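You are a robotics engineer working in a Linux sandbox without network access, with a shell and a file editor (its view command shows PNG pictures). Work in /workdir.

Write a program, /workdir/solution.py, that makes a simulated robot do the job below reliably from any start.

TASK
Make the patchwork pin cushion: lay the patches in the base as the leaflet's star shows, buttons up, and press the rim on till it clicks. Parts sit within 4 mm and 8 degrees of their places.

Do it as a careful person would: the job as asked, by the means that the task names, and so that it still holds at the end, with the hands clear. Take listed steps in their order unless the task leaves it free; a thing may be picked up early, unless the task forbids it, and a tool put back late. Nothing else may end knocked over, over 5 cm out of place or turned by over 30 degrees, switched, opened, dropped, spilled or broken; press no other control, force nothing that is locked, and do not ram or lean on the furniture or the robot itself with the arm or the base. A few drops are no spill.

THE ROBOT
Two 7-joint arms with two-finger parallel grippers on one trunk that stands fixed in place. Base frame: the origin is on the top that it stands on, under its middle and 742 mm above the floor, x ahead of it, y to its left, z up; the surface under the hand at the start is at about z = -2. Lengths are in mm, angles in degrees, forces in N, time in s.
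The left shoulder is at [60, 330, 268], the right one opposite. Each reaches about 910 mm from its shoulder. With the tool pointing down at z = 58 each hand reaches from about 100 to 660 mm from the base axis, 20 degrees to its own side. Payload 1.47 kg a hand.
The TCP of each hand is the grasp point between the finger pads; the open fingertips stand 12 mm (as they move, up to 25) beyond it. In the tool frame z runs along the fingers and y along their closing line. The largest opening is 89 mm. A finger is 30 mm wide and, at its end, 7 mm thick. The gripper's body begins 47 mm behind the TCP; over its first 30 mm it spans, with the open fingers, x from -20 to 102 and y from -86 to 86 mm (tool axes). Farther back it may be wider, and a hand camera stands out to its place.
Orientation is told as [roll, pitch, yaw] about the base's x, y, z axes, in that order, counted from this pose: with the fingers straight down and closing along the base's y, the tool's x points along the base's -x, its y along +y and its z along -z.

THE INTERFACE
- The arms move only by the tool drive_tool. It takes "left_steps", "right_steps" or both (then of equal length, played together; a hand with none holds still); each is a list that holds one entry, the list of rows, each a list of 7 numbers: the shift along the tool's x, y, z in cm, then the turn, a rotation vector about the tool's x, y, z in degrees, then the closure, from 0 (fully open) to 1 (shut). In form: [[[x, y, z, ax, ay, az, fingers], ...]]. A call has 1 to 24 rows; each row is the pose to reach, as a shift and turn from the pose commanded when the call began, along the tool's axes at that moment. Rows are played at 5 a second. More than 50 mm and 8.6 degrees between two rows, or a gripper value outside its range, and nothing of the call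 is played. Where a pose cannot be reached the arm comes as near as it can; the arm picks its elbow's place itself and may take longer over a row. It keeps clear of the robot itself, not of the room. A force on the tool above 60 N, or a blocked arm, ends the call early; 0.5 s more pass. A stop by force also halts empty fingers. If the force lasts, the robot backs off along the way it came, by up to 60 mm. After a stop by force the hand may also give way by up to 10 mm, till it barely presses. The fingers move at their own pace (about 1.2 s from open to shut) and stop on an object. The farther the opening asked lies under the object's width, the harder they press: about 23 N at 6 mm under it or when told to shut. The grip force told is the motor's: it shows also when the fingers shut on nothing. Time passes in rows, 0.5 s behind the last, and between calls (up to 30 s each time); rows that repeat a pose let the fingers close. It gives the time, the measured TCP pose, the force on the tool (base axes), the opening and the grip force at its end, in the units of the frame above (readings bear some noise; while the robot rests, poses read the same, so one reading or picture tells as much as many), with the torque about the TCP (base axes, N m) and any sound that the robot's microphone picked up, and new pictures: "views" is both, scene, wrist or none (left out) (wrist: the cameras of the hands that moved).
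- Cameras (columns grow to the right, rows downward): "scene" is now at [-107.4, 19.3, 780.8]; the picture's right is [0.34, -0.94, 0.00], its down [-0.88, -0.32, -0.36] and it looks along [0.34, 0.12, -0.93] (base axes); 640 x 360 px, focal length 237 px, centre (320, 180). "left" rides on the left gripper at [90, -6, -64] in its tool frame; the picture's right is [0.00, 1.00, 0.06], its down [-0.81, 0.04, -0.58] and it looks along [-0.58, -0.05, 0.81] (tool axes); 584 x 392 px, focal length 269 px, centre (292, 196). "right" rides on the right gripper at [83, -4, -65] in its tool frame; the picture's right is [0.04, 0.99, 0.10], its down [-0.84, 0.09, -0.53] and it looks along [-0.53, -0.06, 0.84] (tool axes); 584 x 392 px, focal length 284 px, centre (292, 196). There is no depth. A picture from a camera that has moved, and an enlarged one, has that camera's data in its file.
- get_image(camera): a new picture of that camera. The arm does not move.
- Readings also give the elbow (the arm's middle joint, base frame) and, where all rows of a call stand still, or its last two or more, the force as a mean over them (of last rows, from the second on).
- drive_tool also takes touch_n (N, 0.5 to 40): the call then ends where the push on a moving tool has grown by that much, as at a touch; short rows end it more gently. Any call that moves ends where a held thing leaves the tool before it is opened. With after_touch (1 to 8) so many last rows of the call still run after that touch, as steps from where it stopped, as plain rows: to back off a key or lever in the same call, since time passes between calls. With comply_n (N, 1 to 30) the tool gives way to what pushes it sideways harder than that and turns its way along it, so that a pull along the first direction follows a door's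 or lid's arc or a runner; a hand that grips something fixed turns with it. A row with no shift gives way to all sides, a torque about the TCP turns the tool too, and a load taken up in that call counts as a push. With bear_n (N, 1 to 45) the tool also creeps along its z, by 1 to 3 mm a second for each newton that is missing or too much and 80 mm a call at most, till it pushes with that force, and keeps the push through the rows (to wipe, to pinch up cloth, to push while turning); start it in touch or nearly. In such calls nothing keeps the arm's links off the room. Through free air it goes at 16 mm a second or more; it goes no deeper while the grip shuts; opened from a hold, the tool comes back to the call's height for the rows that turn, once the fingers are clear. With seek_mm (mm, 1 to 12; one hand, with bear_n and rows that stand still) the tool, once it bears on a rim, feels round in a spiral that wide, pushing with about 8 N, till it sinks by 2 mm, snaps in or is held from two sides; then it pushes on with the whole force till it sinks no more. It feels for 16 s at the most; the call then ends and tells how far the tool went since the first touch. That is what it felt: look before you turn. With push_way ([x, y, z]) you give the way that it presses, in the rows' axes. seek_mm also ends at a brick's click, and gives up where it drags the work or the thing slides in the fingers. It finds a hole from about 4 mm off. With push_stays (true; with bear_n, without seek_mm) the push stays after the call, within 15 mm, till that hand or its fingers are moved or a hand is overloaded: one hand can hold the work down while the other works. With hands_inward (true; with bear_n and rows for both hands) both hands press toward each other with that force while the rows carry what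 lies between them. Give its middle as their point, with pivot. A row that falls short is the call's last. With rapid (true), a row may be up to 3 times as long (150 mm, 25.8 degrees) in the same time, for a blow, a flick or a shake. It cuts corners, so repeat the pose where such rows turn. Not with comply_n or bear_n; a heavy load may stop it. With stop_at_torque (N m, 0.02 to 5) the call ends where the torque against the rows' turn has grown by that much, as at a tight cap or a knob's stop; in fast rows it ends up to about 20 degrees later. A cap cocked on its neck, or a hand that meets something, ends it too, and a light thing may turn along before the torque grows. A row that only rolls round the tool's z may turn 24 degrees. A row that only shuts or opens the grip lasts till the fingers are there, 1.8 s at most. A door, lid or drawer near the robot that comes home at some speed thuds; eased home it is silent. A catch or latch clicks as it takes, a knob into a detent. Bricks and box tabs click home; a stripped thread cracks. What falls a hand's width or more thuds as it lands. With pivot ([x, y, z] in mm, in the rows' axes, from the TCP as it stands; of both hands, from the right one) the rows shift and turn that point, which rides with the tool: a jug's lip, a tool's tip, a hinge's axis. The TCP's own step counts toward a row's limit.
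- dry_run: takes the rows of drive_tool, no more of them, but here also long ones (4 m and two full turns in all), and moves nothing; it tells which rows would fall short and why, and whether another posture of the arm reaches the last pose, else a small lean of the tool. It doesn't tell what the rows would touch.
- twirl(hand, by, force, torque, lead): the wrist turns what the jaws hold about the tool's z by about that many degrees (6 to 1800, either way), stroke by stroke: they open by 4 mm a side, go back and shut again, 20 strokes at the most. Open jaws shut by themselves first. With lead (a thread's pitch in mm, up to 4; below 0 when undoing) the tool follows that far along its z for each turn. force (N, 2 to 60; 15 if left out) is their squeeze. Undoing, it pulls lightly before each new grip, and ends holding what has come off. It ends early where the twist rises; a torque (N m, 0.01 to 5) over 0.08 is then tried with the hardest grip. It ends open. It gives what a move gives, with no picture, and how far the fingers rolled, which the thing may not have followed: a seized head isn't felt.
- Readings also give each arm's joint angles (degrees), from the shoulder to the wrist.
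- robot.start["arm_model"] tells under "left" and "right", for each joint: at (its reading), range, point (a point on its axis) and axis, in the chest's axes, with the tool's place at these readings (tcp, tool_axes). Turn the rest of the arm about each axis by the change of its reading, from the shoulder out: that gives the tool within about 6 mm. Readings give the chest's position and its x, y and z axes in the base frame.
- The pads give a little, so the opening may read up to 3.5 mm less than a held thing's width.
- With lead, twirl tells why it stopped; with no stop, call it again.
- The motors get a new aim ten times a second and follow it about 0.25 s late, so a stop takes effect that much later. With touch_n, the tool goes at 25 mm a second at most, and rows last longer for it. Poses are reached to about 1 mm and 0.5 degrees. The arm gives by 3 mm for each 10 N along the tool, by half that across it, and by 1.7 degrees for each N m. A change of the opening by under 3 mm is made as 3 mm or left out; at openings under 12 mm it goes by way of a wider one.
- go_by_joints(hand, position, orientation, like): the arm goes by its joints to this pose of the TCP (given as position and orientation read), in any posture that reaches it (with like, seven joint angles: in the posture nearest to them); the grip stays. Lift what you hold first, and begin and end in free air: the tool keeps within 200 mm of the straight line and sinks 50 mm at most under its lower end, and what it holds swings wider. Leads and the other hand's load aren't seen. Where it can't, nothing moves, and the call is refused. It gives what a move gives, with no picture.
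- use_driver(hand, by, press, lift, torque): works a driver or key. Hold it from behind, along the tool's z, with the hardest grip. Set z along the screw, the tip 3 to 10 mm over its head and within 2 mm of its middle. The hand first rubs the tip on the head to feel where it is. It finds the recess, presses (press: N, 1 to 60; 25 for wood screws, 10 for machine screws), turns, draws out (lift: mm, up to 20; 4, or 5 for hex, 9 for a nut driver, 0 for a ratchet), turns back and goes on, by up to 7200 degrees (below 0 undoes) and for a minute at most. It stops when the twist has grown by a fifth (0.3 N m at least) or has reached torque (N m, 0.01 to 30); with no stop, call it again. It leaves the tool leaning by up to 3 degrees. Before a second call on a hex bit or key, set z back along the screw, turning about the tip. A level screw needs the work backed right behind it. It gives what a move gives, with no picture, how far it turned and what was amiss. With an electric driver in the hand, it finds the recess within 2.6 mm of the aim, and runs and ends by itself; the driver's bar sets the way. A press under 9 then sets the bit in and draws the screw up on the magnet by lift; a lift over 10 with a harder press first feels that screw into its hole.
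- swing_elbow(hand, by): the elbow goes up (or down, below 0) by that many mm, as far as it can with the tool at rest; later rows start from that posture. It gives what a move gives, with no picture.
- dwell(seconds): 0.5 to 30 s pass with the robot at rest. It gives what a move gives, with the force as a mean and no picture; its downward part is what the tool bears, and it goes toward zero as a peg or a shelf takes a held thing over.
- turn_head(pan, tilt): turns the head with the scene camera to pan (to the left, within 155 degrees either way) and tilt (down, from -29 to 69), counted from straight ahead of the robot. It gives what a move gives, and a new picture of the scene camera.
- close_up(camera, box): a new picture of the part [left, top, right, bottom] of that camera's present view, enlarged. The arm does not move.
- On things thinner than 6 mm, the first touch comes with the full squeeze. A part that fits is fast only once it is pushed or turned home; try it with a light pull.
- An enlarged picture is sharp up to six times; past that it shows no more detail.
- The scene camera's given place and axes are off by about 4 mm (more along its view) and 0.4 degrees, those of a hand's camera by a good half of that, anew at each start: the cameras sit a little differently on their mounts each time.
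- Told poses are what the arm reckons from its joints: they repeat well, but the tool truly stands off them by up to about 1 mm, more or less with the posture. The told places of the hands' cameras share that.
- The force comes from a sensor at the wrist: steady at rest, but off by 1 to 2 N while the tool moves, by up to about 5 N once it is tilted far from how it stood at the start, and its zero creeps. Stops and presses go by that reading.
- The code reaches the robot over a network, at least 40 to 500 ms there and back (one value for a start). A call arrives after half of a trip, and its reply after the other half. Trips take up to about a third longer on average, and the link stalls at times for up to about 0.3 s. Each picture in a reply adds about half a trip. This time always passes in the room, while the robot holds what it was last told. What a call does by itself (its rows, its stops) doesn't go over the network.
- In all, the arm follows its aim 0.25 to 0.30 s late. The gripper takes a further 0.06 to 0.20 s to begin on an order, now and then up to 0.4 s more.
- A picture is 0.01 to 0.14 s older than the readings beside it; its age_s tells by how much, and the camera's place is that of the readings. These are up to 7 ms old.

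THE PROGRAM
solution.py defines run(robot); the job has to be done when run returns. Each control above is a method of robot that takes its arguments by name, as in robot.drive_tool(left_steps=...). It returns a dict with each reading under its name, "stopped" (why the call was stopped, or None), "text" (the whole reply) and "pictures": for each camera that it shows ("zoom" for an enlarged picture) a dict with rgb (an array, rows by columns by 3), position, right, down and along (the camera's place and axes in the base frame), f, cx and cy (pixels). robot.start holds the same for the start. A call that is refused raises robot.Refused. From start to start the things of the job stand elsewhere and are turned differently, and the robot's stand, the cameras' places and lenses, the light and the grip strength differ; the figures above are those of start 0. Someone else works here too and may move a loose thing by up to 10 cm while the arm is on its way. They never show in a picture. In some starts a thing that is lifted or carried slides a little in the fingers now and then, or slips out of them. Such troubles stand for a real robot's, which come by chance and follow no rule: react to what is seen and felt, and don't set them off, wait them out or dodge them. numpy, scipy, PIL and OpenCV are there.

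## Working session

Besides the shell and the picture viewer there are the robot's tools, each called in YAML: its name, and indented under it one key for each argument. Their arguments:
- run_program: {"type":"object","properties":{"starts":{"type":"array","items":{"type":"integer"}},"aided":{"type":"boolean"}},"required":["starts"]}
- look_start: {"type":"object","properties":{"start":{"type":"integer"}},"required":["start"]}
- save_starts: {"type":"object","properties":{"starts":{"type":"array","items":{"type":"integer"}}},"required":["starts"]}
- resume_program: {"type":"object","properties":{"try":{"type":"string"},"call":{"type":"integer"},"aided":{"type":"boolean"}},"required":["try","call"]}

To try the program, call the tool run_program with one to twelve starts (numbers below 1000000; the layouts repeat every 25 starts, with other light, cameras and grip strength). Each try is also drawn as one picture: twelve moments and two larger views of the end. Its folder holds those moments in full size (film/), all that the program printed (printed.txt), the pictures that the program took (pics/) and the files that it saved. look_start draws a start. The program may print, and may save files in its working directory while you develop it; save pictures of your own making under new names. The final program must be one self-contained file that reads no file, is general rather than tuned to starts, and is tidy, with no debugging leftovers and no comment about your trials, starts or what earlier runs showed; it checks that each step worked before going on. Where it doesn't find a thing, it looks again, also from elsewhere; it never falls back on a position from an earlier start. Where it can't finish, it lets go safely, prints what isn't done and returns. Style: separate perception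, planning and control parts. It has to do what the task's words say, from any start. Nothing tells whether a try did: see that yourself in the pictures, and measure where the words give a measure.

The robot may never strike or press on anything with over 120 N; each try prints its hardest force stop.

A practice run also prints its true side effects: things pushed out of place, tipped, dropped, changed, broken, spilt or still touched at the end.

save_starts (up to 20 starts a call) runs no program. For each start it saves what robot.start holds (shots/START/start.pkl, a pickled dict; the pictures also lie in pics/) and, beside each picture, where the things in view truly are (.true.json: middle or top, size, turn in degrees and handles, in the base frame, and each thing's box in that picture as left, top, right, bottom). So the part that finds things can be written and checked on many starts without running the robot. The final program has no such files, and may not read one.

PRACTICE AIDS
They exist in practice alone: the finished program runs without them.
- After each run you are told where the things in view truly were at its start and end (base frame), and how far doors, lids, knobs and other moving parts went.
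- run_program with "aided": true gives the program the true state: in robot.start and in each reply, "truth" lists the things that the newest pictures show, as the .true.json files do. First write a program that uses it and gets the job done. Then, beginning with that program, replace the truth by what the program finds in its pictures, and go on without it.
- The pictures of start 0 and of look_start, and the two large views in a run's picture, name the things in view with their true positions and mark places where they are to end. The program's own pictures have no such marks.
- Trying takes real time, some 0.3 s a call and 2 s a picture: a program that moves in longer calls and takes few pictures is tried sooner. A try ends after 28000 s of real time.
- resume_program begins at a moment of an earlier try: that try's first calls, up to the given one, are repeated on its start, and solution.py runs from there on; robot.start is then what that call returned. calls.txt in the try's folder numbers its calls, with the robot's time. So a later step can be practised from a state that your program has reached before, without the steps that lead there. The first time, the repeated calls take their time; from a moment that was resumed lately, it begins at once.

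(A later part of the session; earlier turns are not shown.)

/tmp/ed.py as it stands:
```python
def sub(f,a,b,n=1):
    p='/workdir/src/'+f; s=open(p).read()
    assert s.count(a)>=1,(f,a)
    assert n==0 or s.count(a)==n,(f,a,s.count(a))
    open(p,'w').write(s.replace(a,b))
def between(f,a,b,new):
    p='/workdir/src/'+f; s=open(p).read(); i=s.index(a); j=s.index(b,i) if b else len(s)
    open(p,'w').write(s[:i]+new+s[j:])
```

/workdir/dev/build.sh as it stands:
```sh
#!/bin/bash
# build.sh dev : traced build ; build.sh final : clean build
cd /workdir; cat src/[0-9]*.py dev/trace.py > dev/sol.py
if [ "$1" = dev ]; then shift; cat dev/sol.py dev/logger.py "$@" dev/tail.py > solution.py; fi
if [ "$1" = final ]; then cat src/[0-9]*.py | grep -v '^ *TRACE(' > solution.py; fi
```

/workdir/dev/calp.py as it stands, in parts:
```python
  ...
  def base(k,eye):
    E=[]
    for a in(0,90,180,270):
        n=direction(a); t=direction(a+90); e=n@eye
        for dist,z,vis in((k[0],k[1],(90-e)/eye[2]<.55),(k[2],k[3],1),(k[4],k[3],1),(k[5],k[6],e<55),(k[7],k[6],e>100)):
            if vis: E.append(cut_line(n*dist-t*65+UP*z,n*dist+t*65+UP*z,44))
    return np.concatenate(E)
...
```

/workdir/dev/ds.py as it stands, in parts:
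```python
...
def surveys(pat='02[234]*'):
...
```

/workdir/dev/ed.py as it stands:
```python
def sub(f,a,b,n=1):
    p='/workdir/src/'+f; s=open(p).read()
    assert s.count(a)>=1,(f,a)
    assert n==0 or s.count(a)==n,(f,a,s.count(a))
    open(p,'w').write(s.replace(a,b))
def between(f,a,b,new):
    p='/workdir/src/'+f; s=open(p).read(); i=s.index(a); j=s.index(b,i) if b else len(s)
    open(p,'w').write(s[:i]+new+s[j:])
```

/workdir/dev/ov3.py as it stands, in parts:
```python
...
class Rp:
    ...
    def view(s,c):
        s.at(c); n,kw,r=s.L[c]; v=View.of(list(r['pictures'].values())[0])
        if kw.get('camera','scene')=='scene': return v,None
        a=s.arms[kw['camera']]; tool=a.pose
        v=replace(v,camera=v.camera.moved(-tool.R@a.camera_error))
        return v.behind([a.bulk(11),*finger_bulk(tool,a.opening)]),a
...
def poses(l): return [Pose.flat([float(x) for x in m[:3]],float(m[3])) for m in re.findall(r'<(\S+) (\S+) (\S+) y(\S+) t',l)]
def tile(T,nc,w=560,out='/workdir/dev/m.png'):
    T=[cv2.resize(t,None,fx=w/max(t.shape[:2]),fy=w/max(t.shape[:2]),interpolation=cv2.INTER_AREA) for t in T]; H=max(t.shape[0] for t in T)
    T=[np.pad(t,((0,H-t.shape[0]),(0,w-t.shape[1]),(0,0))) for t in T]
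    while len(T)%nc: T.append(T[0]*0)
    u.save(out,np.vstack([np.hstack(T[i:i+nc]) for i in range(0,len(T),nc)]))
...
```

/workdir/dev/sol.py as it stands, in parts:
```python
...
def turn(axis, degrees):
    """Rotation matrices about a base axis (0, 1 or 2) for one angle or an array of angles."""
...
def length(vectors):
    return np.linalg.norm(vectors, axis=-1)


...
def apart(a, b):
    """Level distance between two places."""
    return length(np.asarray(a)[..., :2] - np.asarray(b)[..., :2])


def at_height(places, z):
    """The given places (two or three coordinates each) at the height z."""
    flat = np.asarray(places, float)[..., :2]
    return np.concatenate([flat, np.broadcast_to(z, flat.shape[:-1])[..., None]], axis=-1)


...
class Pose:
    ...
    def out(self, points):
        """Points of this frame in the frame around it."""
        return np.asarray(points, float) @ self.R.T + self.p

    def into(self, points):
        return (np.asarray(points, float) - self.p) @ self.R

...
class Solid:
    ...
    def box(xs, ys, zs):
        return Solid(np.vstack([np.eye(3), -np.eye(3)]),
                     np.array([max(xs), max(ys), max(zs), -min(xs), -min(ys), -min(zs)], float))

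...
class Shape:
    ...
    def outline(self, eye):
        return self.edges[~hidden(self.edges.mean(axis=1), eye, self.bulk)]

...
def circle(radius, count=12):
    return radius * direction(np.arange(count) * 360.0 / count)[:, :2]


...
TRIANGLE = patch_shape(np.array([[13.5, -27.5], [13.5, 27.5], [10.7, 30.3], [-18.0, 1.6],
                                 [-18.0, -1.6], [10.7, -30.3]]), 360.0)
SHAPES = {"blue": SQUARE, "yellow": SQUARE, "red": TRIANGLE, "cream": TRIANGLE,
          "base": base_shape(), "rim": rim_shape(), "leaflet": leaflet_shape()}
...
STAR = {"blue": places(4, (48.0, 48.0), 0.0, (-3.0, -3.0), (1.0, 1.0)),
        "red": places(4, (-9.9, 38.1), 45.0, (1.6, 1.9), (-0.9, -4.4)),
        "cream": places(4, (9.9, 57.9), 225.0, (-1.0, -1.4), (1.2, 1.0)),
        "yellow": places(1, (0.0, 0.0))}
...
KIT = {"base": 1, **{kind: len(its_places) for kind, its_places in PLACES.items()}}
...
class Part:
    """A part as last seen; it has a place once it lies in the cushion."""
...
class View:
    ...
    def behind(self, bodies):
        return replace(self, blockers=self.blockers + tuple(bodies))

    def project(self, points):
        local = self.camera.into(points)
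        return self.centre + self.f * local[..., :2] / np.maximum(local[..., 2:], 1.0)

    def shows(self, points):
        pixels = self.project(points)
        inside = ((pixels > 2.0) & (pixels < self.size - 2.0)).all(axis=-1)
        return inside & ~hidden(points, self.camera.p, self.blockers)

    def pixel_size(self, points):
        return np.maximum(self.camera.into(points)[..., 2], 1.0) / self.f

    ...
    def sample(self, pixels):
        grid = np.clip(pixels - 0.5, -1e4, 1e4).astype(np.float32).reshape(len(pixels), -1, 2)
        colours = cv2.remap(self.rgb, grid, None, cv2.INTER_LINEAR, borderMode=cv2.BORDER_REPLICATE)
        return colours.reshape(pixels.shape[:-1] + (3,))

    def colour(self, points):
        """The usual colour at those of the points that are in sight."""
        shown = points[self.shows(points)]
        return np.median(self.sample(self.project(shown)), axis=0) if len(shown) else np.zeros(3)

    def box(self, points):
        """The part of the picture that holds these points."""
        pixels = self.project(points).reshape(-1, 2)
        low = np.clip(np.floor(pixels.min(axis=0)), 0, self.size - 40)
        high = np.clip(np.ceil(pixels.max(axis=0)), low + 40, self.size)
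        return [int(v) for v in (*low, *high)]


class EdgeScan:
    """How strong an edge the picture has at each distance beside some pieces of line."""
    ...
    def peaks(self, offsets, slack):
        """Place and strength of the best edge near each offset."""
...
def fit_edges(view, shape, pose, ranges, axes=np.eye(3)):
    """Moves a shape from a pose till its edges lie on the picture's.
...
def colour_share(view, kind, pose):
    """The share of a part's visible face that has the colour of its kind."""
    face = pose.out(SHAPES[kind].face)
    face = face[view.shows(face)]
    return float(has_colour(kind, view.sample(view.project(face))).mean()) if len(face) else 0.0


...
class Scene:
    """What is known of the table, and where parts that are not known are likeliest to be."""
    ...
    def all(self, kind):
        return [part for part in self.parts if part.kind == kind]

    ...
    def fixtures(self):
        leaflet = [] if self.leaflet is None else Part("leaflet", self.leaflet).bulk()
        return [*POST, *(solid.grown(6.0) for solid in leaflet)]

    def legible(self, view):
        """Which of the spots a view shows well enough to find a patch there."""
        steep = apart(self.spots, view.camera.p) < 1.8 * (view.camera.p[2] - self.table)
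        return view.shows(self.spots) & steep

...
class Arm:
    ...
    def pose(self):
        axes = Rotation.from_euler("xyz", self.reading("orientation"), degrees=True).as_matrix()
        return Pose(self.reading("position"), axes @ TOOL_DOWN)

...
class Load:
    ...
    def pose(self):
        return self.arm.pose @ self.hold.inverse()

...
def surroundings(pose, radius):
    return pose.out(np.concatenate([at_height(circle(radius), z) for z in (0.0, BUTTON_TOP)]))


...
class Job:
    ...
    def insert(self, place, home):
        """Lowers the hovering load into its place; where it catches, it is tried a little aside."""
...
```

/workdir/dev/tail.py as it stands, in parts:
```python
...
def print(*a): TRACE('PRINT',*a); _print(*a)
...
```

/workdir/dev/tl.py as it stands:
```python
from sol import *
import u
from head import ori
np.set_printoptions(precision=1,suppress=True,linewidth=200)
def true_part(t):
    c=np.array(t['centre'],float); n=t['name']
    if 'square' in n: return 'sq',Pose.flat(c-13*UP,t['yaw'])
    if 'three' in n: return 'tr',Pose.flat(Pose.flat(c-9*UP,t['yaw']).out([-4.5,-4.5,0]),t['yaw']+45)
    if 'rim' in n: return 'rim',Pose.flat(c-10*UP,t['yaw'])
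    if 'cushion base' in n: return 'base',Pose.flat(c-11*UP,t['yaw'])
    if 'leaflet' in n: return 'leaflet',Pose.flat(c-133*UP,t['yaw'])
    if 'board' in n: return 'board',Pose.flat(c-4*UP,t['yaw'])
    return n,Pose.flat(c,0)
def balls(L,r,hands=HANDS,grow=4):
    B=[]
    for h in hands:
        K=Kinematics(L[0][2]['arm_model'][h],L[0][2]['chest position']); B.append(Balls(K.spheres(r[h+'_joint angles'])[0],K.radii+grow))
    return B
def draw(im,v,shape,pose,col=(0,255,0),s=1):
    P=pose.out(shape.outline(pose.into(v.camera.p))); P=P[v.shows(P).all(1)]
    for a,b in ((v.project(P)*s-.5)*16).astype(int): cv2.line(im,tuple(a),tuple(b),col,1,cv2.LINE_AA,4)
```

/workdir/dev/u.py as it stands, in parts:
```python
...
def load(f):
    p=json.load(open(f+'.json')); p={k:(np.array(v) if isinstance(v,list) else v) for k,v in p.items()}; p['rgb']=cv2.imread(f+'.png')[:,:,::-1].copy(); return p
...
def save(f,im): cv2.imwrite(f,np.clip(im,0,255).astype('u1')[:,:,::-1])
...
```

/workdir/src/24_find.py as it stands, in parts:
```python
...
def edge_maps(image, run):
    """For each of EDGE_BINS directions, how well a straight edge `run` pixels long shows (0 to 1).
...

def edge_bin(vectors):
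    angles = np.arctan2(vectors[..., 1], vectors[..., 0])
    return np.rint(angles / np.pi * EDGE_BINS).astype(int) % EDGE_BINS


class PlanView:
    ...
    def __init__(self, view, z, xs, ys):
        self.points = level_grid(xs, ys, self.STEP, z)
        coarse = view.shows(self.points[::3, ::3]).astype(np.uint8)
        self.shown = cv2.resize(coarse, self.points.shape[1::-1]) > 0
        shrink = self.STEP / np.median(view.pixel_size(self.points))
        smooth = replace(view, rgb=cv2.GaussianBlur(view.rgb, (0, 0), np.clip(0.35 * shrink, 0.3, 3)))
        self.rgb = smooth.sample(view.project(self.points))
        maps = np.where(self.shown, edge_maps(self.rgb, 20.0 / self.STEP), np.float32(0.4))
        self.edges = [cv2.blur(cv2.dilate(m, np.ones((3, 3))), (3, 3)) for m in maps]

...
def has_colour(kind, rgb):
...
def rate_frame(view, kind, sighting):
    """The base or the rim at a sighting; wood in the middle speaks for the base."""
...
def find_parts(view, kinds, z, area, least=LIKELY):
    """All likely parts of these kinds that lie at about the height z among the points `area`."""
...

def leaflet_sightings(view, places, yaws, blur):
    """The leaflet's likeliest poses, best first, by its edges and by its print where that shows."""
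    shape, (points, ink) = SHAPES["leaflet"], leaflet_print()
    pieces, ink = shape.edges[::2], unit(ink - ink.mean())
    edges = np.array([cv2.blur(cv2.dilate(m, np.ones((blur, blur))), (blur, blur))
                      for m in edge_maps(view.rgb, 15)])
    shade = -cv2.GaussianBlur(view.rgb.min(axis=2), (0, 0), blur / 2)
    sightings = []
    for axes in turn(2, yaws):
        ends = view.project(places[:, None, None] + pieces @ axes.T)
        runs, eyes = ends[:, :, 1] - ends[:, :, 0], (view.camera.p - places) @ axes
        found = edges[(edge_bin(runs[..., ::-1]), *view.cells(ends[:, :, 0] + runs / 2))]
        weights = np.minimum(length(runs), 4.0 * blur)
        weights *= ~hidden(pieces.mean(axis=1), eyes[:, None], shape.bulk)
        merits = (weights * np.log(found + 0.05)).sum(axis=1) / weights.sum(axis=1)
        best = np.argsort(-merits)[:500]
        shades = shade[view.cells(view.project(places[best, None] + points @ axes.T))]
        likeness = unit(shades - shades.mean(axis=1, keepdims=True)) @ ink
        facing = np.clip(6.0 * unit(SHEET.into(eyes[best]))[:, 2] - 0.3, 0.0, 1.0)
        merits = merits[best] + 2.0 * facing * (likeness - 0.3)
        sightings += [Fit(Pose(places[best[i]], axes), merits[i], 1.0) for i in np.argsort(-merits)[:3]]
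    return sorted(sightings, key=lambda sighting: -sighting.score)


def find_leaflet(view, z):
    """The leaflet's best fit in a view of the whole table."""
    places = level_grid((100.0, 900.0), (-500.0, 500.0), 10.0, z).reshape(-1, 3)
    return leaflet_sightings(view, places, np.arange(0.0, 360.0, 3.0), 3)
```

```bash
cd /workdir && cat > /tmp/e.py <<'E'
import sys; sys.path.insert(0,'dev')
from ed import *
sub('24_find.py','(likeness - 0.3)','(likeness - 0.45)')
sub('24_find.py','''    return leaflet_sightings(view, places, np.arange(0.0, 360.0, 3.0), 3)
''','''    sightings = leaflet_sightings(view, places, np.arange(0.0, 360.0, 3.0), 3)[:12]
    fits = [fit_edges(view, SHAPES["leaflet"], seen.pose, (8, 8, 6, 0, 0, 2)) for seen in sightings]
    return fits[np.argmax([seen.score + fit.score for seen, fit in zip(sightings, fits)])]
''')
sub('24_find.py','''def leaflet_sightings(view, places, yaws, blur):''','''def leaflet_sightings(view, places):''')
sub('24_find.py','''np.array([cv2.blur(cv2.dilate(m, np.ones((blur, blur))), (blur, blur))
                      for m in edge_maps(view.rgb, 15)])''','np.array([widened(m) for m in edge_maps(view.rgb, 15)])')
sub('24_find.py','[cv2.blur(cv2.dilate(m, np.ones((3, 3))), (3, 3)) for m in maps]','[widened(m) for m in maps]')
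sub('24_find.py','''def edge_bin(''','''def widened(edges):
    return cv2.blur(cv2.dilate(edges, np.ones((3, 3))), (3, 3))


def edge_bin(''')
sub('24_find.py','blur / 2)','1.5)'); sub('24_find.py','4.0 * blur','12.0'); sub('24_find.py','turn(2, yaws):\n        ends','turn(2, np.arange(0.0, 360.0, 3.0)):\n        ends')
sub('24_find.py','places, np.arange(0.0, 360.0, 3.0), 3)','places)')
E
python /tmp/e.py && dev/build.sh && cat > /tmp/r.py <<'E'
import sys; sys.path.insert(0,'/workdir/dev')
from ds import *
np.set_printoptions(precision=2)
for s,T,V,H in surveys():
    if s%2!=int(sys.argv[1]): continue
    o=[]
    for k in ('base','rim'):
        p=dict(T)[k]; vs=[v for v in V[1:] if v.shows(p.out(SHAPES[k].face)).mean()>.7] or V[:1]
        v=min(vs,key=lambda v:v.pixel_size(p.p))
        f=fit_edges(v,SHAPES[k],p,(20,20,10,0,0,3)); k2='rim' if k=='base' else 'base'
        g=fit_edges(v,SHAPES[k2],f.pose,(6,6,10,0,0,2))
        w=v.colour(f.pose.out(SHAPES[k].face)); m=v.sample(v.project(f.pose.out(.5*SHAPES[k].face)))
        c=lambda x:np.log((x[...,2]+5)/(x[...,0]+5))
        o.append('%s %.2f/%.2f v%.1f %s ch%s br%s'%(k,f.score,g.score,f.seen,w.round(),np.percentile(c(m)-c(w),[20,50,80]),np.percentile(m[:,0]/w[0],[20,80])))
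    print(s,' | '.join(o),flush=True)
E
export OMP_NUM_THREADS=1; (python /tmp/r.py 0 > /tmp/l0.txt & python /tmp/r.py 1 > /tmp/l1.txt; wait); cat /tmp/l0.txt /tmp/l1.txt
```

```text
10 base 0.79/0.64 v1.0 [174. 123.  74.] ch[-0.01  0.01  0.03] br[0.85 0.97] | rim 0.60/0.34 v1.0 [154. 109.  80.] ch[0.32 0.33 0.34] br[0.68 0.71]
12 base 0.77/0.52 v1.0 [162. 121.  81.] ch[-0.04 -0.01  0.01] br[0.84 0.96] | rim 0.55/0.31 v1.0 [133. 104.  80.] ch[0.14 0.17 0.2 ] br[0.82 1.29]
2 base 0.75/0.56 v1.0 [145. 104.  66.] ch[-0.05 -0.01  0.02] br[0.85 0.96] | rim 0.83/0.43 v1.0 [138. 104.  63.] ch[0.35 0.37 0.39] br[0.73 0.78]
4 base 0.79/0.55 v1.0 [175. 114.  71.] ch[-0.02  0.    0.03] br[0.88 0.99] | rim 0.72/0.40 v1.0 [152. 105.  65.] ch[0.43 0.45 0.46] br[0.59 0.64]
6 base 0.71/0.56 v1.0 [174. 126.  65.] ch[-0.07 -0.03 -0.  ] br[0.84 0.96] | rim 0.79/0.36 v1.0 [166. 131.  87.] ch[0.16 0.17 0.19] br[0.53 0.57]
8 base 0.80/0.64 v1.0 [173. 127.  76.] ch[-0.    0.03  0.04] br[0.87 1.04] | rim 0.82/0.42 v1.0 [166. 109.  59.] ch[0.56 0.57 0.58] br[0.54 0.59]
28 base 0.81/0.55 v1.0 [162. 108.  75.] ch[0.01 0.03 0.04] br[0.86 0.95] | rim 0.75/0.39 v1.0 [148. 101.  67.] ch[0.31 0.33 0.34] br[0.62 1.18]
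30 base 0.77/0.60 v1.0 [164. 127.  76.] ch[0.01 0.03 0.06] br[0.87 0.96] | rim 0.77/0.36 v1.0 [149. 106.  64.] ch[0.45 0.46 0.48] br[0.56 0.59]
42 base 0.69/0.61 v0.8 [120.  96.  75.] ch[0.02 0.04 0.06] br[0.72 0.85] | rim 0.69/0.34 v1.0 [126.  97.  63.] ch[0.45 0.46 0.48] br[0.59 0.65]
44 base 0.76/0.58 v1.0 [151. 109.  61.] ch[-0.03 -0.01  0.01] br[0.86 0.96] | rim 0.55/0.40 v1.0 [136.  97.  61.] ch[0.31 0.32 0.34] br[0.77 0.82]
46 base 0.80/0.51 v1.0 [136.  97.  68.] ch[0.01 0.03 0.07] br[0.69 0.95] | rim 0.75/0.38 v1.0 [124.  85.  64.] ch[0.14 0.19 0.32] br[0.7  1.16]
48 base 0.71/0.56 v1.0 [183. 120.  72.] ch[-0.39 -0.25 -0.18] br[0.88 0.97] | rim 0.79/0.63 v1.0 [130.  76.  42.] ch[0.49 0.52 0.54] br[0.64 0.69]
26 base 0.70/0.60 v1.0 [149. 111.  82.] ch[-0.21 -0.15 -0.09] br[0.84 0.97] | rim 0.81/0.65 v1.0 [130.  89.  66.] ch[0.28 0.29 0.31] br[0.62 0.72]
32 base 0.72/0.65 v0.8 [155. 121.  59.] ch[-0.05 -0.01  0.02] br[0.85 0.97] | rim 0.61/0.39 v1.0 [163. 141.  95.] ch[0.03 0.17 0.18] br[0.63 0.88]
34 base 0.75/0.55 v1.0 [169. 131.  79.] ch[-0.05 -0.02 -0.  ] br[0.83 0.95] | rim 0.80/0.36 v1.0 [181. 135.  95.] ch[0.31 0.32 0.33] br[0.5  0.54]
36 base 0.81/0.57 v0.7 [166. 114.  60.] ch[-0.04  0.03  0.1 ] br[0.86 0.99] | rim 0.82/0.32 v1.0 [170. 117.  93.] ch[0.19 0.2  0.21] br[0.49 0.58]
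40 base 0.79/0.68 v1.0 [185. 144. 104.] ch[0.02 0.05 0.09] br[0.89 0.98] | rim 0.70/0.36 v1.0 [174. 125.  72.] ch[0.4  0.42 0.43] br[0.5  0.56]
1 base 0.76/0.56 v1.0 [126.  90.  55.] ch[-0.03  0.    0.03] br[0.85 0.98] | rim 0.77/0.42 v1.0 [119.  84.  54.] ch[0.47 0.49 0.51] br[0.63 0.68]
11 base 0.80/0.56 v1.0 [180. 119.  78.] ch[-0.01  0.03  0.06] br[0.84 0.96] | rim 0.80/0.39 v1.0 [187. 130.  78.] ch[0.25 0.26 0.28] br[0.52 0.61]
13 base 0.76/0.53 v1.0 [143. 103.  74.] ch[-0.02 -0.    0.02] br[0.84 0.96] | rim 0.84/0.45 v1.0 [143. 102.  68.] ch[0.45 0.46 0.47] br[0.64 0.69]
15 base 0.77/0.62 v1.0 [209. 147. 114.] ch[0.01 0.04 0.09] br[0.89 0.98] | rim 0.72/0.40 v1.0 [153.  99.  72.] ch[0.31 0.32 0.33] br[0.6  0.66]
7 base 0.75/0.60 v1.0 [116.  80.  47.] ch[-0.05 -0.02  0.01] br[0.85 0.97] | rim 0.60/0.40 v1.0 [122.  83.  63.] ch[0.21 0.22 0.24] br[0.67 0.87]
9 base 0.74/0.55 v1.0 [185. 134.  71.] ch[-0.06 -0.01  0.02] br[0.84 0.96] | rim 0.80/0.37 v0.9 [171. 134. 101.] ch[0.19 0.2  0.21] br[0.64 0.68]
25 base 0.76/0.59 v1.0 [155. 116.  79.] ch[0.02 0.05 0.06] br[0.79 0.93] | rim 0.76/0.35 v1.0 [141. 100.  77.] ch[0.29 0.31 0.33] br[0.73 1.17]
39 base 0.70/0.63 v1.0 [176. 121.  71.] ch[-0.02  0.03  0.08] br[0.86 0.98] | rim 0.79/0.41 v1.0 [126.  81.  46.] ch[0.41 0.42 0.43] br[0.7  0.72]
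41 base 0.73/0.52 v0.9 [190. 117.  73.] ch[-0.04 -0.02 -0.  ] br[0.85 0.97] | rim 0.78/0.39 v1.0 [188. 129.  85.] ch[0.21 0.22 0.23] br[0.57 0.6 ]
43 base 0.73/0.67 v1.0 [178. 134.  93.] ch[-0.1  -0.04 -0.01] br[0.84 0.97] | rim 0.83/0.61 v1.0 [137.  94.  74.] ch[0.28 0.3  0.31] br[0.63 0.67]
45 base 0.77/0.55 v1.0 [138.  98.  54.] ch[-0.03 -0.    0.04] br[0.85 1.06] | rim 0.76/0.43 v1.0 [145.  98.  45.] ch[0.56 0.57 0.58] br[0.61 0.66]
47 base 0.77/0.52 v1.0 [189. 127.  60.] ch[0.02 0.05 0.08] br[0.83 0.99] | rim 0.56/0.35 v1.0 [164. 114.  46.] ch[0.74 0.76 0.78] br[0.71 0.74]
27 base 0.76/0.50 v0.6 [143. 105.  58.] ch[-0.05 -0.03  0.  ] br[0.8  0.92] | rim 0.81/0.39 v1.0 [121.  85.  61.] ch[0.16 0.18 0.19] br[0.75 0.79]
29 base 0.73/0.56 v1.0 [107.  80.  33.] ch[-0.1  -0.    0.06] br[0.76 1.03] | rim 0.72/0.42 v1.0 [128.  95.  53.] ch[0.42 0.44 0.44] br[0.82 0.87]
31 base 0.70/0.56 v1.0 [154. 103.  66.] ch[-0.04 -0.01  0.02] br[0.83 0.96] | rim 0.81/0.38 v1.0 [151. 110.  85.] ch[0.17 0.19 0.2 ] br[0.54 0.59]
33 base 0.79/0.63 v1.0 [199. 136.  74.] ch[-0.02 -0.    0.02] br[0.86 1.01] | rim 0.81/0.42 v1.0 [178. 113.  65.] ch[0.49 0.5  0.51] br[0.65 0.71]
35 base 0.80/0.53 v0.7 [165. 115.  69.] ch[-0.04 -0.02 -0.  ] br[0.81 0.91] | rim 0.61/0.37 v1.0 [161.  94.  66.] ch[0.48 0.49 0.51] br[0.77 0.8 ]
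37 base 0.75/0.50 v0.8 [143.  94.  62.] ch[-0.04 -0.02  0.  ] br[0.82 0.94] | rim 0.49/0.28 v1.0 [116.  81.  63.] ch[0.08 0.17 0.23] br[0.76 1.32]
49 base 0.78/0.56 v1.0 [193. 134.  83.] ch[-0.02  0.    0.03] br[0.89 1.02] | rim 0.54/0.35 v1.0 [162. 110.  69.] ch[0.34 0.36 0.37] br[0.73 0.88]
```

```bash
cd /workdir && cat > /tmp/e.py <<'E'
import sys; sys.path.insert(0,'dev')
from ed import *
between('24_find.py','def rate_frame(','def find_parts(','''def rate_frame(view, kind, sighting):
    """The base or the rim at a sighting; in the rim's middle the ground shows through."""
    shape = SHAPES[kind]
    fit = fit_edges(view, shape, sighting.pose, (6, 6, 10, 0, 0, 2))
    fit = fit_edges(view, shape, fit.pose, (2, 2, 4, 4, 4, 1))
    middle, ground = (view.sample(view.project(fit.pose.out(shape.face * [size, size, 0.0])))
                      for size in (0.5, 1.45))
    hollow = (cdist(middle, ground).min(axis=1) < 0.1 * length(middle)).mean()
    fitting = hollow if kind == "rim" else 1.0 - hollow
    return Part(kind, fit.pose, float(fit.score * np.sqrt(fit.seen) + 0.2 * fitting))


''')
E
python /tmp/e.py && dev/build.sh && cat > /tmp/r2.py <<'E'
import sys; sys.path.insert(0,'/workdir/dev')
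from ds import *
import pickle
for s,T,V,H in surveys():
    if s%2!=int(sys.argv[1]) or len(V)<5: continue
    lf=dict(T).get('leaflet'); R={}
    for v in V[2:]:
        sc=Scene(); sc.leaflet=lf; v=v.behind(sc.fixtures())
        if not sc.legible(v).any(): continue
        for p in find_parts(v,KIT,1,sc.spots[sc.legible(v)],0.45):
            j=min(range(len(T)),key=lambda j:apart(T[j][1].p,p.pose.p)+1e3*(T[j][0]!={'blue':'sq','yellow':'sq','red':'tr','cream':'tr'}.get(p.kind,p.kind)))
            ok=apart(T[j][1].p,p.pose.p)<32
            R.setdefault(j if ok else -1,[]).append((round(p.score,2),p.kind,tuple(p.pose.p[:2].round().astype(int).tolist())))
    o=[]
    for j,(k,p) in enumerate(T):
        b=max(R.get(j,[(0,'')]))
        if k in('sq','tr','base','rim') and b[0]<.8: o.append('%s%s %s%.2f v%.1f'%(k,tuple(p.p[:2].round().astype(int).tolist()),b[1][:1],b[0],V[0].behind(sc.fixtures()).shows(surroundings(p,25)).mean()))
    print(s,'; '.join(o),'FALSE',[x for x in sorted(R.get(-1,[]))[::-1] if x[0]>.58][:3],flush=True)
E
export OMP_NUM_THREADS=1; time (python /tmp/r2.py 0 > /tmp/l0.txt & python /tmp/r2.py 1 > /tmp/l1.txt; wait); cat /tmp/l0.txt /tmp/l1.txt
```

```text
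10  FALSE [(0.73, 'rim', (283, 8)), (0.6, 'cream', (557, 267)), (0.59, 'cream', (-107, -97))]
12 tr(870, 312) c0.68 v1.0 FALSE [(0.72, 'rim', (607, -29)), (0.7, 'rim', (598, -17)), (0.67, 'cream', (541, -88))]
2 tr(921, 299) c0.79 v1.0 FALSE [(0.74, 'rim', (603, -7)), (0.69, 'cream', (256, -154)), (0.68, 'rim', (590, -6))]
4  FALSE [(0.64, 'rim', (274, 43)), (0.62, 'cream', (-104, -106))]
6 tr(849, 318) c0.71 v1.0 FALSE [(0.7, 'rim', (586, 6)), (0.7, 'rim', (582, 7)), (0.67, 'rim', (577, 9))]
8 sq(165, 364) b0.64 v0.7 FALSE [(0.74, 'rim', (262, 52))]
28 tr(-42, -215) c0.69 v1.0 FALSE [(0.6, 'cream', (-76, 270))]
30 sq(310, 480) 0.00 v0.0; tr(292, 411) 0.00 v0.0; tr(223, 396) 0.00 v0.0; base(327, 155) 0.00 v1.0 FALSE [(0.85, 'rim', (338, 150)), (0.81, 'rim', (332, 150)), (0.69, 'cream', (-102, 258))]
42 sq(189, 438) 0.00 v0.0; sq(288, 433) 0.00 v0.0; tr(384, 440) 0.00 v0.5; base(233, 116) 0.00 v1.0 FALSE [(0.75, 'rim', (238, 110)), (0.74, 'rim', (236, 109)), (0.65, 'cream', (304, 40))]
44  FALSE [(0.71, 'cream', (-73, -218)), (0.64, 'cream', (-45, -329)), (0.62, 'cream', (-105, -145))]
46 sq(393, 418) b0.64 v0.7; sq(277, 479) 0.00 v0.0; tr(369, 506) 0.00 v0.0; tr(280, 408) 0.00 v0.0; tr(182, 392) 0.00 v0.0; sq(178, 463) 0.00 v0.0 FALSE [(0.64, 'cream', (474, 432)), (0.6, 'rim', (280, 152))]
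32 base(567, 20) b0.72 v1.0 FALSE [(0.72, 'rim', (580, 15)), (0.67, 'rim', (589, 17)), (0.63, 'rim', (576, 18))]
34  FALSE [(0.82, 'rim', (569, 79)), (0.65, 'cream', (217, -140)), (0.63, 'cream', (498, 9))]
36 sq(296, -428) 0.00 v0.0; sq(246, -341) b0.75 v0.8; tr(362, -399) r0.75 v0.7; tr(884, -186) c0.76 v1.0 FALSE [(0.77, 'cream', (381, 636)), (0.7, 'rim', (546, -218)), (0.65, 'cream', (428, 670))]
40 sq(219, -387) 0.00 v0.0; tr(290, -382) 0.00 v0.2; tr(846, -396) c0.61 v1.0 FALSE [(0.74, 'cream', (589, -176)), (0.66, 'cream', (453, -213)), (0.65, 'cream', (711, 656))]
1 tr(333, -399) 0.00 v0.4; sq(197, -470) 0.00 v0.0 FALSE [(0.62, 'cream', (-41, -297)), (0.6, 'cream', (-33, -325))]
11 sq(296, -428) 0.00 v0.0; sq(246, -341) b0.53 v0.6; tr(362, -399) 0.00 v0.6; tr(884, -186) c0.78 v1.0 FALSE [(0.69, 'cream', (375, 628)), (0.68, 'red', (311, 558)), (0.68, 'red', (287, 546))]
13 tr(805, 239) c0.79 v1.0 FALSE [(0.72, 'rim', (591, -17)), (0.7, 'rim', (601, -18)), (0.67, 'rim', (583, -18))]
15 sq(219, -387) 0.00 v0.0; tr(290, -382) 0.00 v0.2; tr(846, -396) c0.53 v1.0 FALSE [(0.8, 'cream', (633, 678)), (0.79, 'cream', (630, 708)), (0.7, 'cream', (689, 629))]
7  FALSE [(0.73, 'rim', (571, 24)), (0.72, 'rim', (576, 23)), (0.65, 'rim', (593, 21))]
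9 tr(751, 308) c0.75 v1.0 FALSE [(0.67, 'cream', (222, -141)), (0.62, 'yellow', (624, 21)), (0.59, 'cream', (387, 289))]
25 sq(293, 495) 0.00 v0.0; tr(388, 510) 0.00 v0.0; tr(286, 424) 0.00 v0.1; tr(-3, -187) c0.66 v1.0; sq(193, 492) 0.00 v0.0; tr(187, 421) 0.00 v0.0 FALSE [(0.73, 'rim', (268, 169)), (0.6, 'blue', (622, -255)), (0.6, 'blue', (622, -255))]
39 base(538, -136) b0.78 v1.0 FALSE [(0.76, 'rim', (536, -137))]
41 tr(765, 335) c0.64 v1.0 FALSE [(0.63, 'rim', (585, 28)), (0.61, 'rim', (583, 28)), (0.6, 'cream', (250, -156))]
45 sq(206, 420) 0.00 v0.5 FALSE [(0.68, 'cream', (507, 327)), (0.67, 'rim', (279, 106)), (0.65, 'cream', (-28, 333))]
47  FALSE [(0.67, 'cream', (409, -301)), (0.66, 'rim', (271, 78)), (0.6, 'cream', (407, -299))]
27 tr(691, 115) r0.73 v1.0; tr(921, 299) c0.70 v1.0; base(592, -8) 0.00 v1.0 FALSE [(0.66, 'rim', (605, 1)), (0.66, 'rim', (601, -16)), (0.63, 'rim', (615, -8))]
29 sq(180, 359) 0.00 v0.4; sq(279, 377) 0.00 v0.2; tr(370, 406) 0.00 v0.5 FALSE [(0.71, 'cream', (-46, -278)), (0.62, 'cream', (-105, -94)), (0.59, 'cream', (-18, -322))]
31 tr(849, 318) c0.79 v1.0 FALSE [(0.71, 'rim', (590, 15)), (0.68, 'rim', (573, 19)), (0.65, 'rim', (578, 19))]
33 sq(165, 364) b0.72 v0.7 FALSE [(0.72, 'rim', (267, 45))]
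35 base(308, 7) b0.74 v1.0 FALSE [(0.64, 'rim', (291, 2)), (0.64, 'rim', (289, 2)), (0.62, 'cream', (-100, 124))]
37 tr(870, 312) c0.78 v1.0; base(606, -23) 0.00 v1.0 FALSE [(0.71, 'rim', (623, -14)), (0.69, 'rim', (623, -15)), (0.65, 'rim', (592, -16))]
49 sq(187, 392) 0.00 v0.6; tr(161, -338) c0.76 v0.9 FALSE [(0.71, 'cream', (490, -257)), (0.68, 'cream', (491, -257)), (0.68, 'cream', (-45, -262))]
real	2m17.491s
user	4m7.385s
sys	0m2.079s
```

```bash
cd /workdir && cat > /tmp/e.py <<'E'
import sys; sys.path.insert(0,'dev')
from ed import *
between('24_find.py','def rate_frame(','def find_parts(','''def rate_frame(view, kind, sighting):
    """The base or the rim at a sighting; in the rim's middle the greyer ground shows through."""
    shape = SHAPES[kind]
    fit = fit_edges(view, shape, sighting.pose, (6, 6, 10, 0, 0, 2))
    wood = view.colour(fit.pose.out(shape.face)) + 5.0
    middle = view.sample(view.project(fit.pose.out(0.5 * shape.face))) + 5.0
    greyer = middle[:, 2] / middle[:, 0] > 1.12 * wood[2] / wood[0]
    hollow = (greyer & ~has_colour("blue", middle)).mean()
    fitting = hollow if kind == "rim" else 1.0 - hollow
    return Part(kind, fit.pose, float(fit.score * np.sqrt(fit.seen) + 0.28 * fitting))


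''')
E
python /tmp/e.py && dev/build.sh && cat > /tmp/c.py <<'E'
import sys; sys.path.insert(0,'/workdir/dev')
from ds import *
import pickle
O=[]
for s,T,V,H in surveys():
    if s%2!=int(sys.argv[1]) or len(V)<5: continue
    lf=dict(T).get('leaflet'); base=dict(T)['base']
    for iv,v in enumerate(V[2:]+H):
        sc=Scene(); sc.leaflet=lf; v=v.behind(sc.fixtures())
        if not sc.legible(v).any(): continue
        for p in find_parts(v,STAR,1,sc.spots[sc.legible(v)],0.4):
            if p.kind!='cream' or apart(p.pose.p,base.p)>640: continue
            ok=min(apart(q.p,p.pose.p) for k,q in T if k=='tr')<25
            b=v.box(surroundings(p.pose,70)); w=replace(v,rgb=v.rgb[b[1]:b[3],b[0]:b[2]].copy(),centre=v.centre-b[:2])
            O.append((s,iv>=len(V)-2,ok,p,w))
pickle.dump(O,open('/tmp/cream%s.pkl'%sys.argv[1],'wb'))
E
export OMP_NUM_THREADS=1; time (python /tmp/c.py 0 & python /tmp/c.py 1; wait); cat > /tmp/c2.py <<'E'
import sys; sys.path.insert(0,'/workdir/dev')
from ds import *
O=pickle.load(open('/tmp/cream0.pkl','rb'))+pickle.load(open('/tmp/cream1.pkl','rb'))
A=sorted([o for o in O if o[2]],key=lambda o:o[3].score); B=sorted([o for o in O if not o[2]],key=lambda o:-o[3].score)
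print(len(A),len(B))
I=[]
for s,h,ok,p,w in A[:80:2]+B[:40]:
    b=w.box(surroundings(p.pose,50)); im=cv2.resize(w.rgb[b[1]:b[3],b[0]:b[2]],(160,140)).astype('u1'); cv2.putText(im,'%d%s %.2f'%(s,'h'*h,p.score),(2,12),0,.45,(0,160,0) if ok else (255,0,0),1); I.append(im)
u.save('dev/m.png',np.vstack([np.hstack(I[i:i+10]) for i in range(0,len(I),10)]))
E
python /tmp/c2.py
```

```text
288 392
real	1m55.411s
user	3m29.564s
sys	0m1.541s
```

View /workdir/dev/m.png

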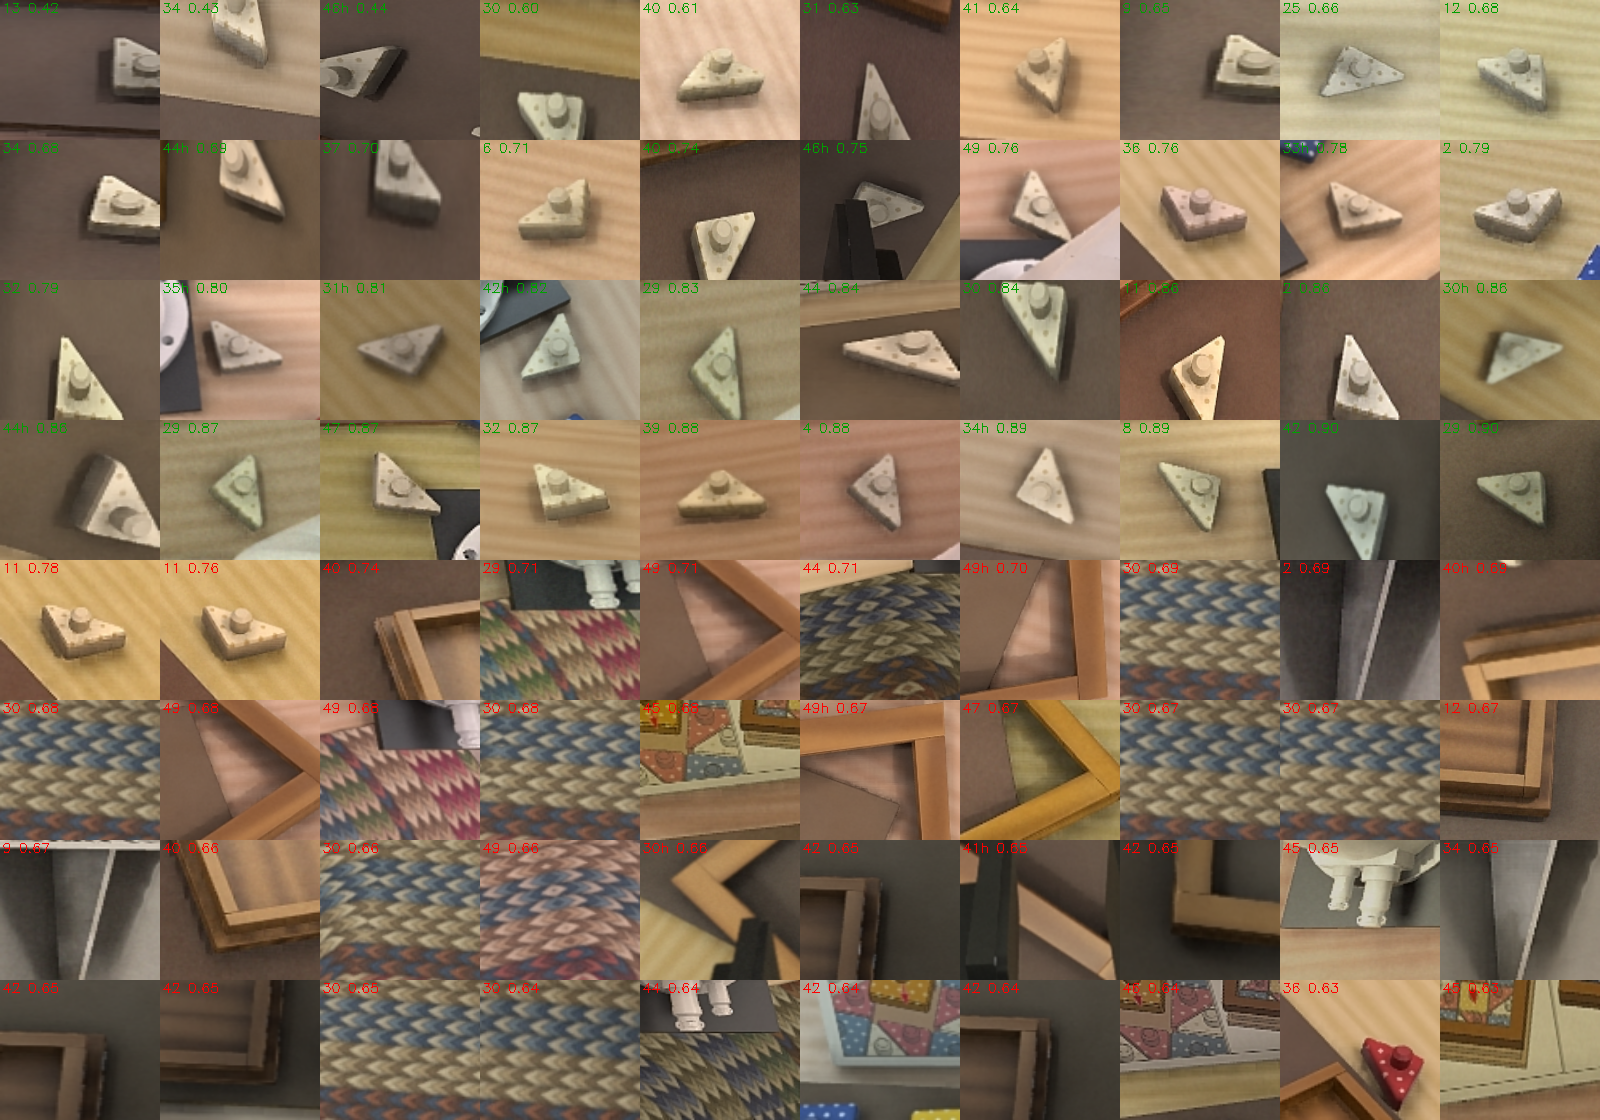

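```bash
cd /workdir && cat > /tmp/c3.py <<'E'
import sys; sys.path.insert(0,'/workdir/dev')
from ds import *
np.set_printoptions(precision=2)
O=pickle.load(open('/tmp/cream0.pkl','rb'))+pickle.load(open('/tmp/cream1.pkl','rb'))
S=TRIANGLE; X=[];Y=[];N=[]
for s,h,ok,p,v in O:
    if s==11 and p.score>.75: ok=True
    f=fit_edges(v,S,p.pose,(1,1,0,0,0,1))
    if f.seen<.85 or not v.shows(surroundings(p.pose,28)).all(): continue
    P=f.pose.out(S.outline(f.pose.into(v.camera.p))); sc=EdgeScan(v,P,2.); pl,st=sc.peaks(np.zeros(len(P)),3*max(.2,sc.step)); g=st*np.exp(-.5*(pl/(2.5*max(.2,sc.step)))**2); z=P[:,0,2]-f.pose.p[2]
    face=v.sample(v.project(f.pose.out(S.face))); inside=np.median(face,0)
    around=v.sample(v.project(f.pose.out(S.face*[2.2,2.2,.5])))
    contrast=np.minimum(length(around-inside)/(0.15*length(inside)+1),1).mean()
    ring=v.sample(v.project(f.pose.out(at_height(circle(46,48),0))))
    calm=np.median(length(ring-np.roll(ring,3,0))/length(ring))
    near=v.sample(v.project(f.pose.out(S.face*[.75,.75,1])))
    uni=np.percentile(length(np.concatenate([face,near])-inside)/length(inside),50)
    top=v.colour(f.pose.out(at_height(circle(2.5,8),26))); btn=length(top-inside)/length(inside)
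    blue=min(1.0, inside[2] / max(np.percentile(around[:, 2], 75), 1.0))
    cs=min(1,colour_share(v,'cream',f.pose)/.7)
    sight=(p.score/np.sqrt(contrast*f.seen)/blue**2/cs-.35*f.score)/.75
    X.append([p.score,f.score,sight,g[z>20].mean(),g[z<20].mean(),contrast,calm,uni,btn,blue,cs]); Y.append(ok); N.append((s,h,p.pose.p.round()))
X=np.array(X);Y=np.array(Y); names='old fit sight button outl contrast calm uni btn blue cs'.split()
for i,n in enumerate(names): print(n,np.percentile(X[Y,i],[0,2,10,50,90,98,100]),np.percentile(X[~Y,i],[0,2,10,50,90,98,100]))
pickle.dump((X,Y,N),open('/tmp/X.pkl','wb'))
E
python /tmp/c3.py
```

```text
old [0.54 0.67 0.82 0.94 0.97 0.98 0.99] [0.4  0.41 0.43 0.51 0.63 0.7  0.74]
fit [0.42 0.5  0.56 0.67 0.74 0.76 0.78] [0.19 0.25 0.29 0.38 0.51 0.55 0.58]
sight [0.74 0.78 0.87 0.94 0.95 0.95 0.98] [0.58 0.61 0.66 0.71 0.77 0.82 0.89]
button [0.3  0.4  0.47 0.59 0.66 0.7  0.75] [0.07 0.11 0.17 0.31 0.49 0.55 0.58]
outl [0.42 0.49 0.59 0.74 0.83 0.85 0.86] [0.25 0.27 0.31 0.44 0.56 0.61 0.64]
contrast [0.55 0.68 0.96 1.   1.   1.   1.  ] [0.48 0.68 0.76 0.87 0.96 0.99 1.  ]
calm [0.02 0.02 0.02 0.03 0.05 0.07 0.09] [0.04 0.07 0.09 0.16 0.26 0.32 0.38]
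uni [0.03 0.04 0.05 0.06 0.08 0.09 0.11] [0.03 0.03 0.04 0.12 0.2  0.3  0.5 ]
btn [0.   0.   0.01 0.04 0.06 0.08 0.1 ] [0.01 0.01 0.02 0.11 0.34 0.51 0.74]
blue [1. 1. 1. 1. 1. 1. 1.] [0.75 0.79 0.82 0.95 1.   1.   1.  ]
cs [1. 1. 1. 1. 1. 1. 1.] [0.64 0.75 0.89 1.   1.   1.   1.  ]
```

```bash
cd /workdir && cat > /tmp/c4.py <<'E'
import pickle,numpy as np
np.set_printoptions(precision=2,suppress=True)
X,Y,N=pickle.load(open('/tmp/X.pkl','rb'))
old,fit,sight,button,outl,contrast,calm,uni,btn,blue,cs=X.T
for n,s in dict(a=(.75*sight+.35*fit)*blue**2*cs-np.clip(calm-.04,0,.12),b=(.55*sight+.65*fit)*blue**2*cs-np.clip(calm-.04,0,.12),c=(.55*sight+.65*fit)*cs-np.clip(2*(calm-.04),0,.15),d=(.55*sight+.65*fit)*blue**2*cs-np.clip(2*(calm-.04),0,.15),e=(.55*sight+.65*fit)*blue**2*cs-np.clip(2*(calm-.04),0,.15)-np.clip(btn-.08,0,.15)).items():
    print(n,np.sort(s[Y])[:8],np.sort(s[~Y])[::-1][:8])
E
python /tmp/c4.py
```

```text
a [0.71 0.76 0.76 0.77 0.77 0.77 0.77 0.78] [0.7  0.69 0.68 0.66 0.66 0.65 0.65 0.64]
b [0.71 0.76 0.76 0.76 0.77 0.77 0.78 0.78] [0.7  0.69 0.64 0.63 0.63 0.63 0.63 0.62]
c [0.69 0.72 0.75 0.75 0.76 0.77 0.77 0.77] [0.79 0.68 0.67 0.65 0.63 0.63 0.63 0.63]
d [0.69 0.72 0.75 0.75 0.76 0.77 0.77 0.77] [0.69 0.65 0.63 0.61 0.6  0.59 0.59 0.58]
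e [0.69 0.72 0.75 0.75 0.76 0.77 0.77 0.77] [0.68 0.63 0.59 0.58 0.56 0.54 0.52 0.52]
```

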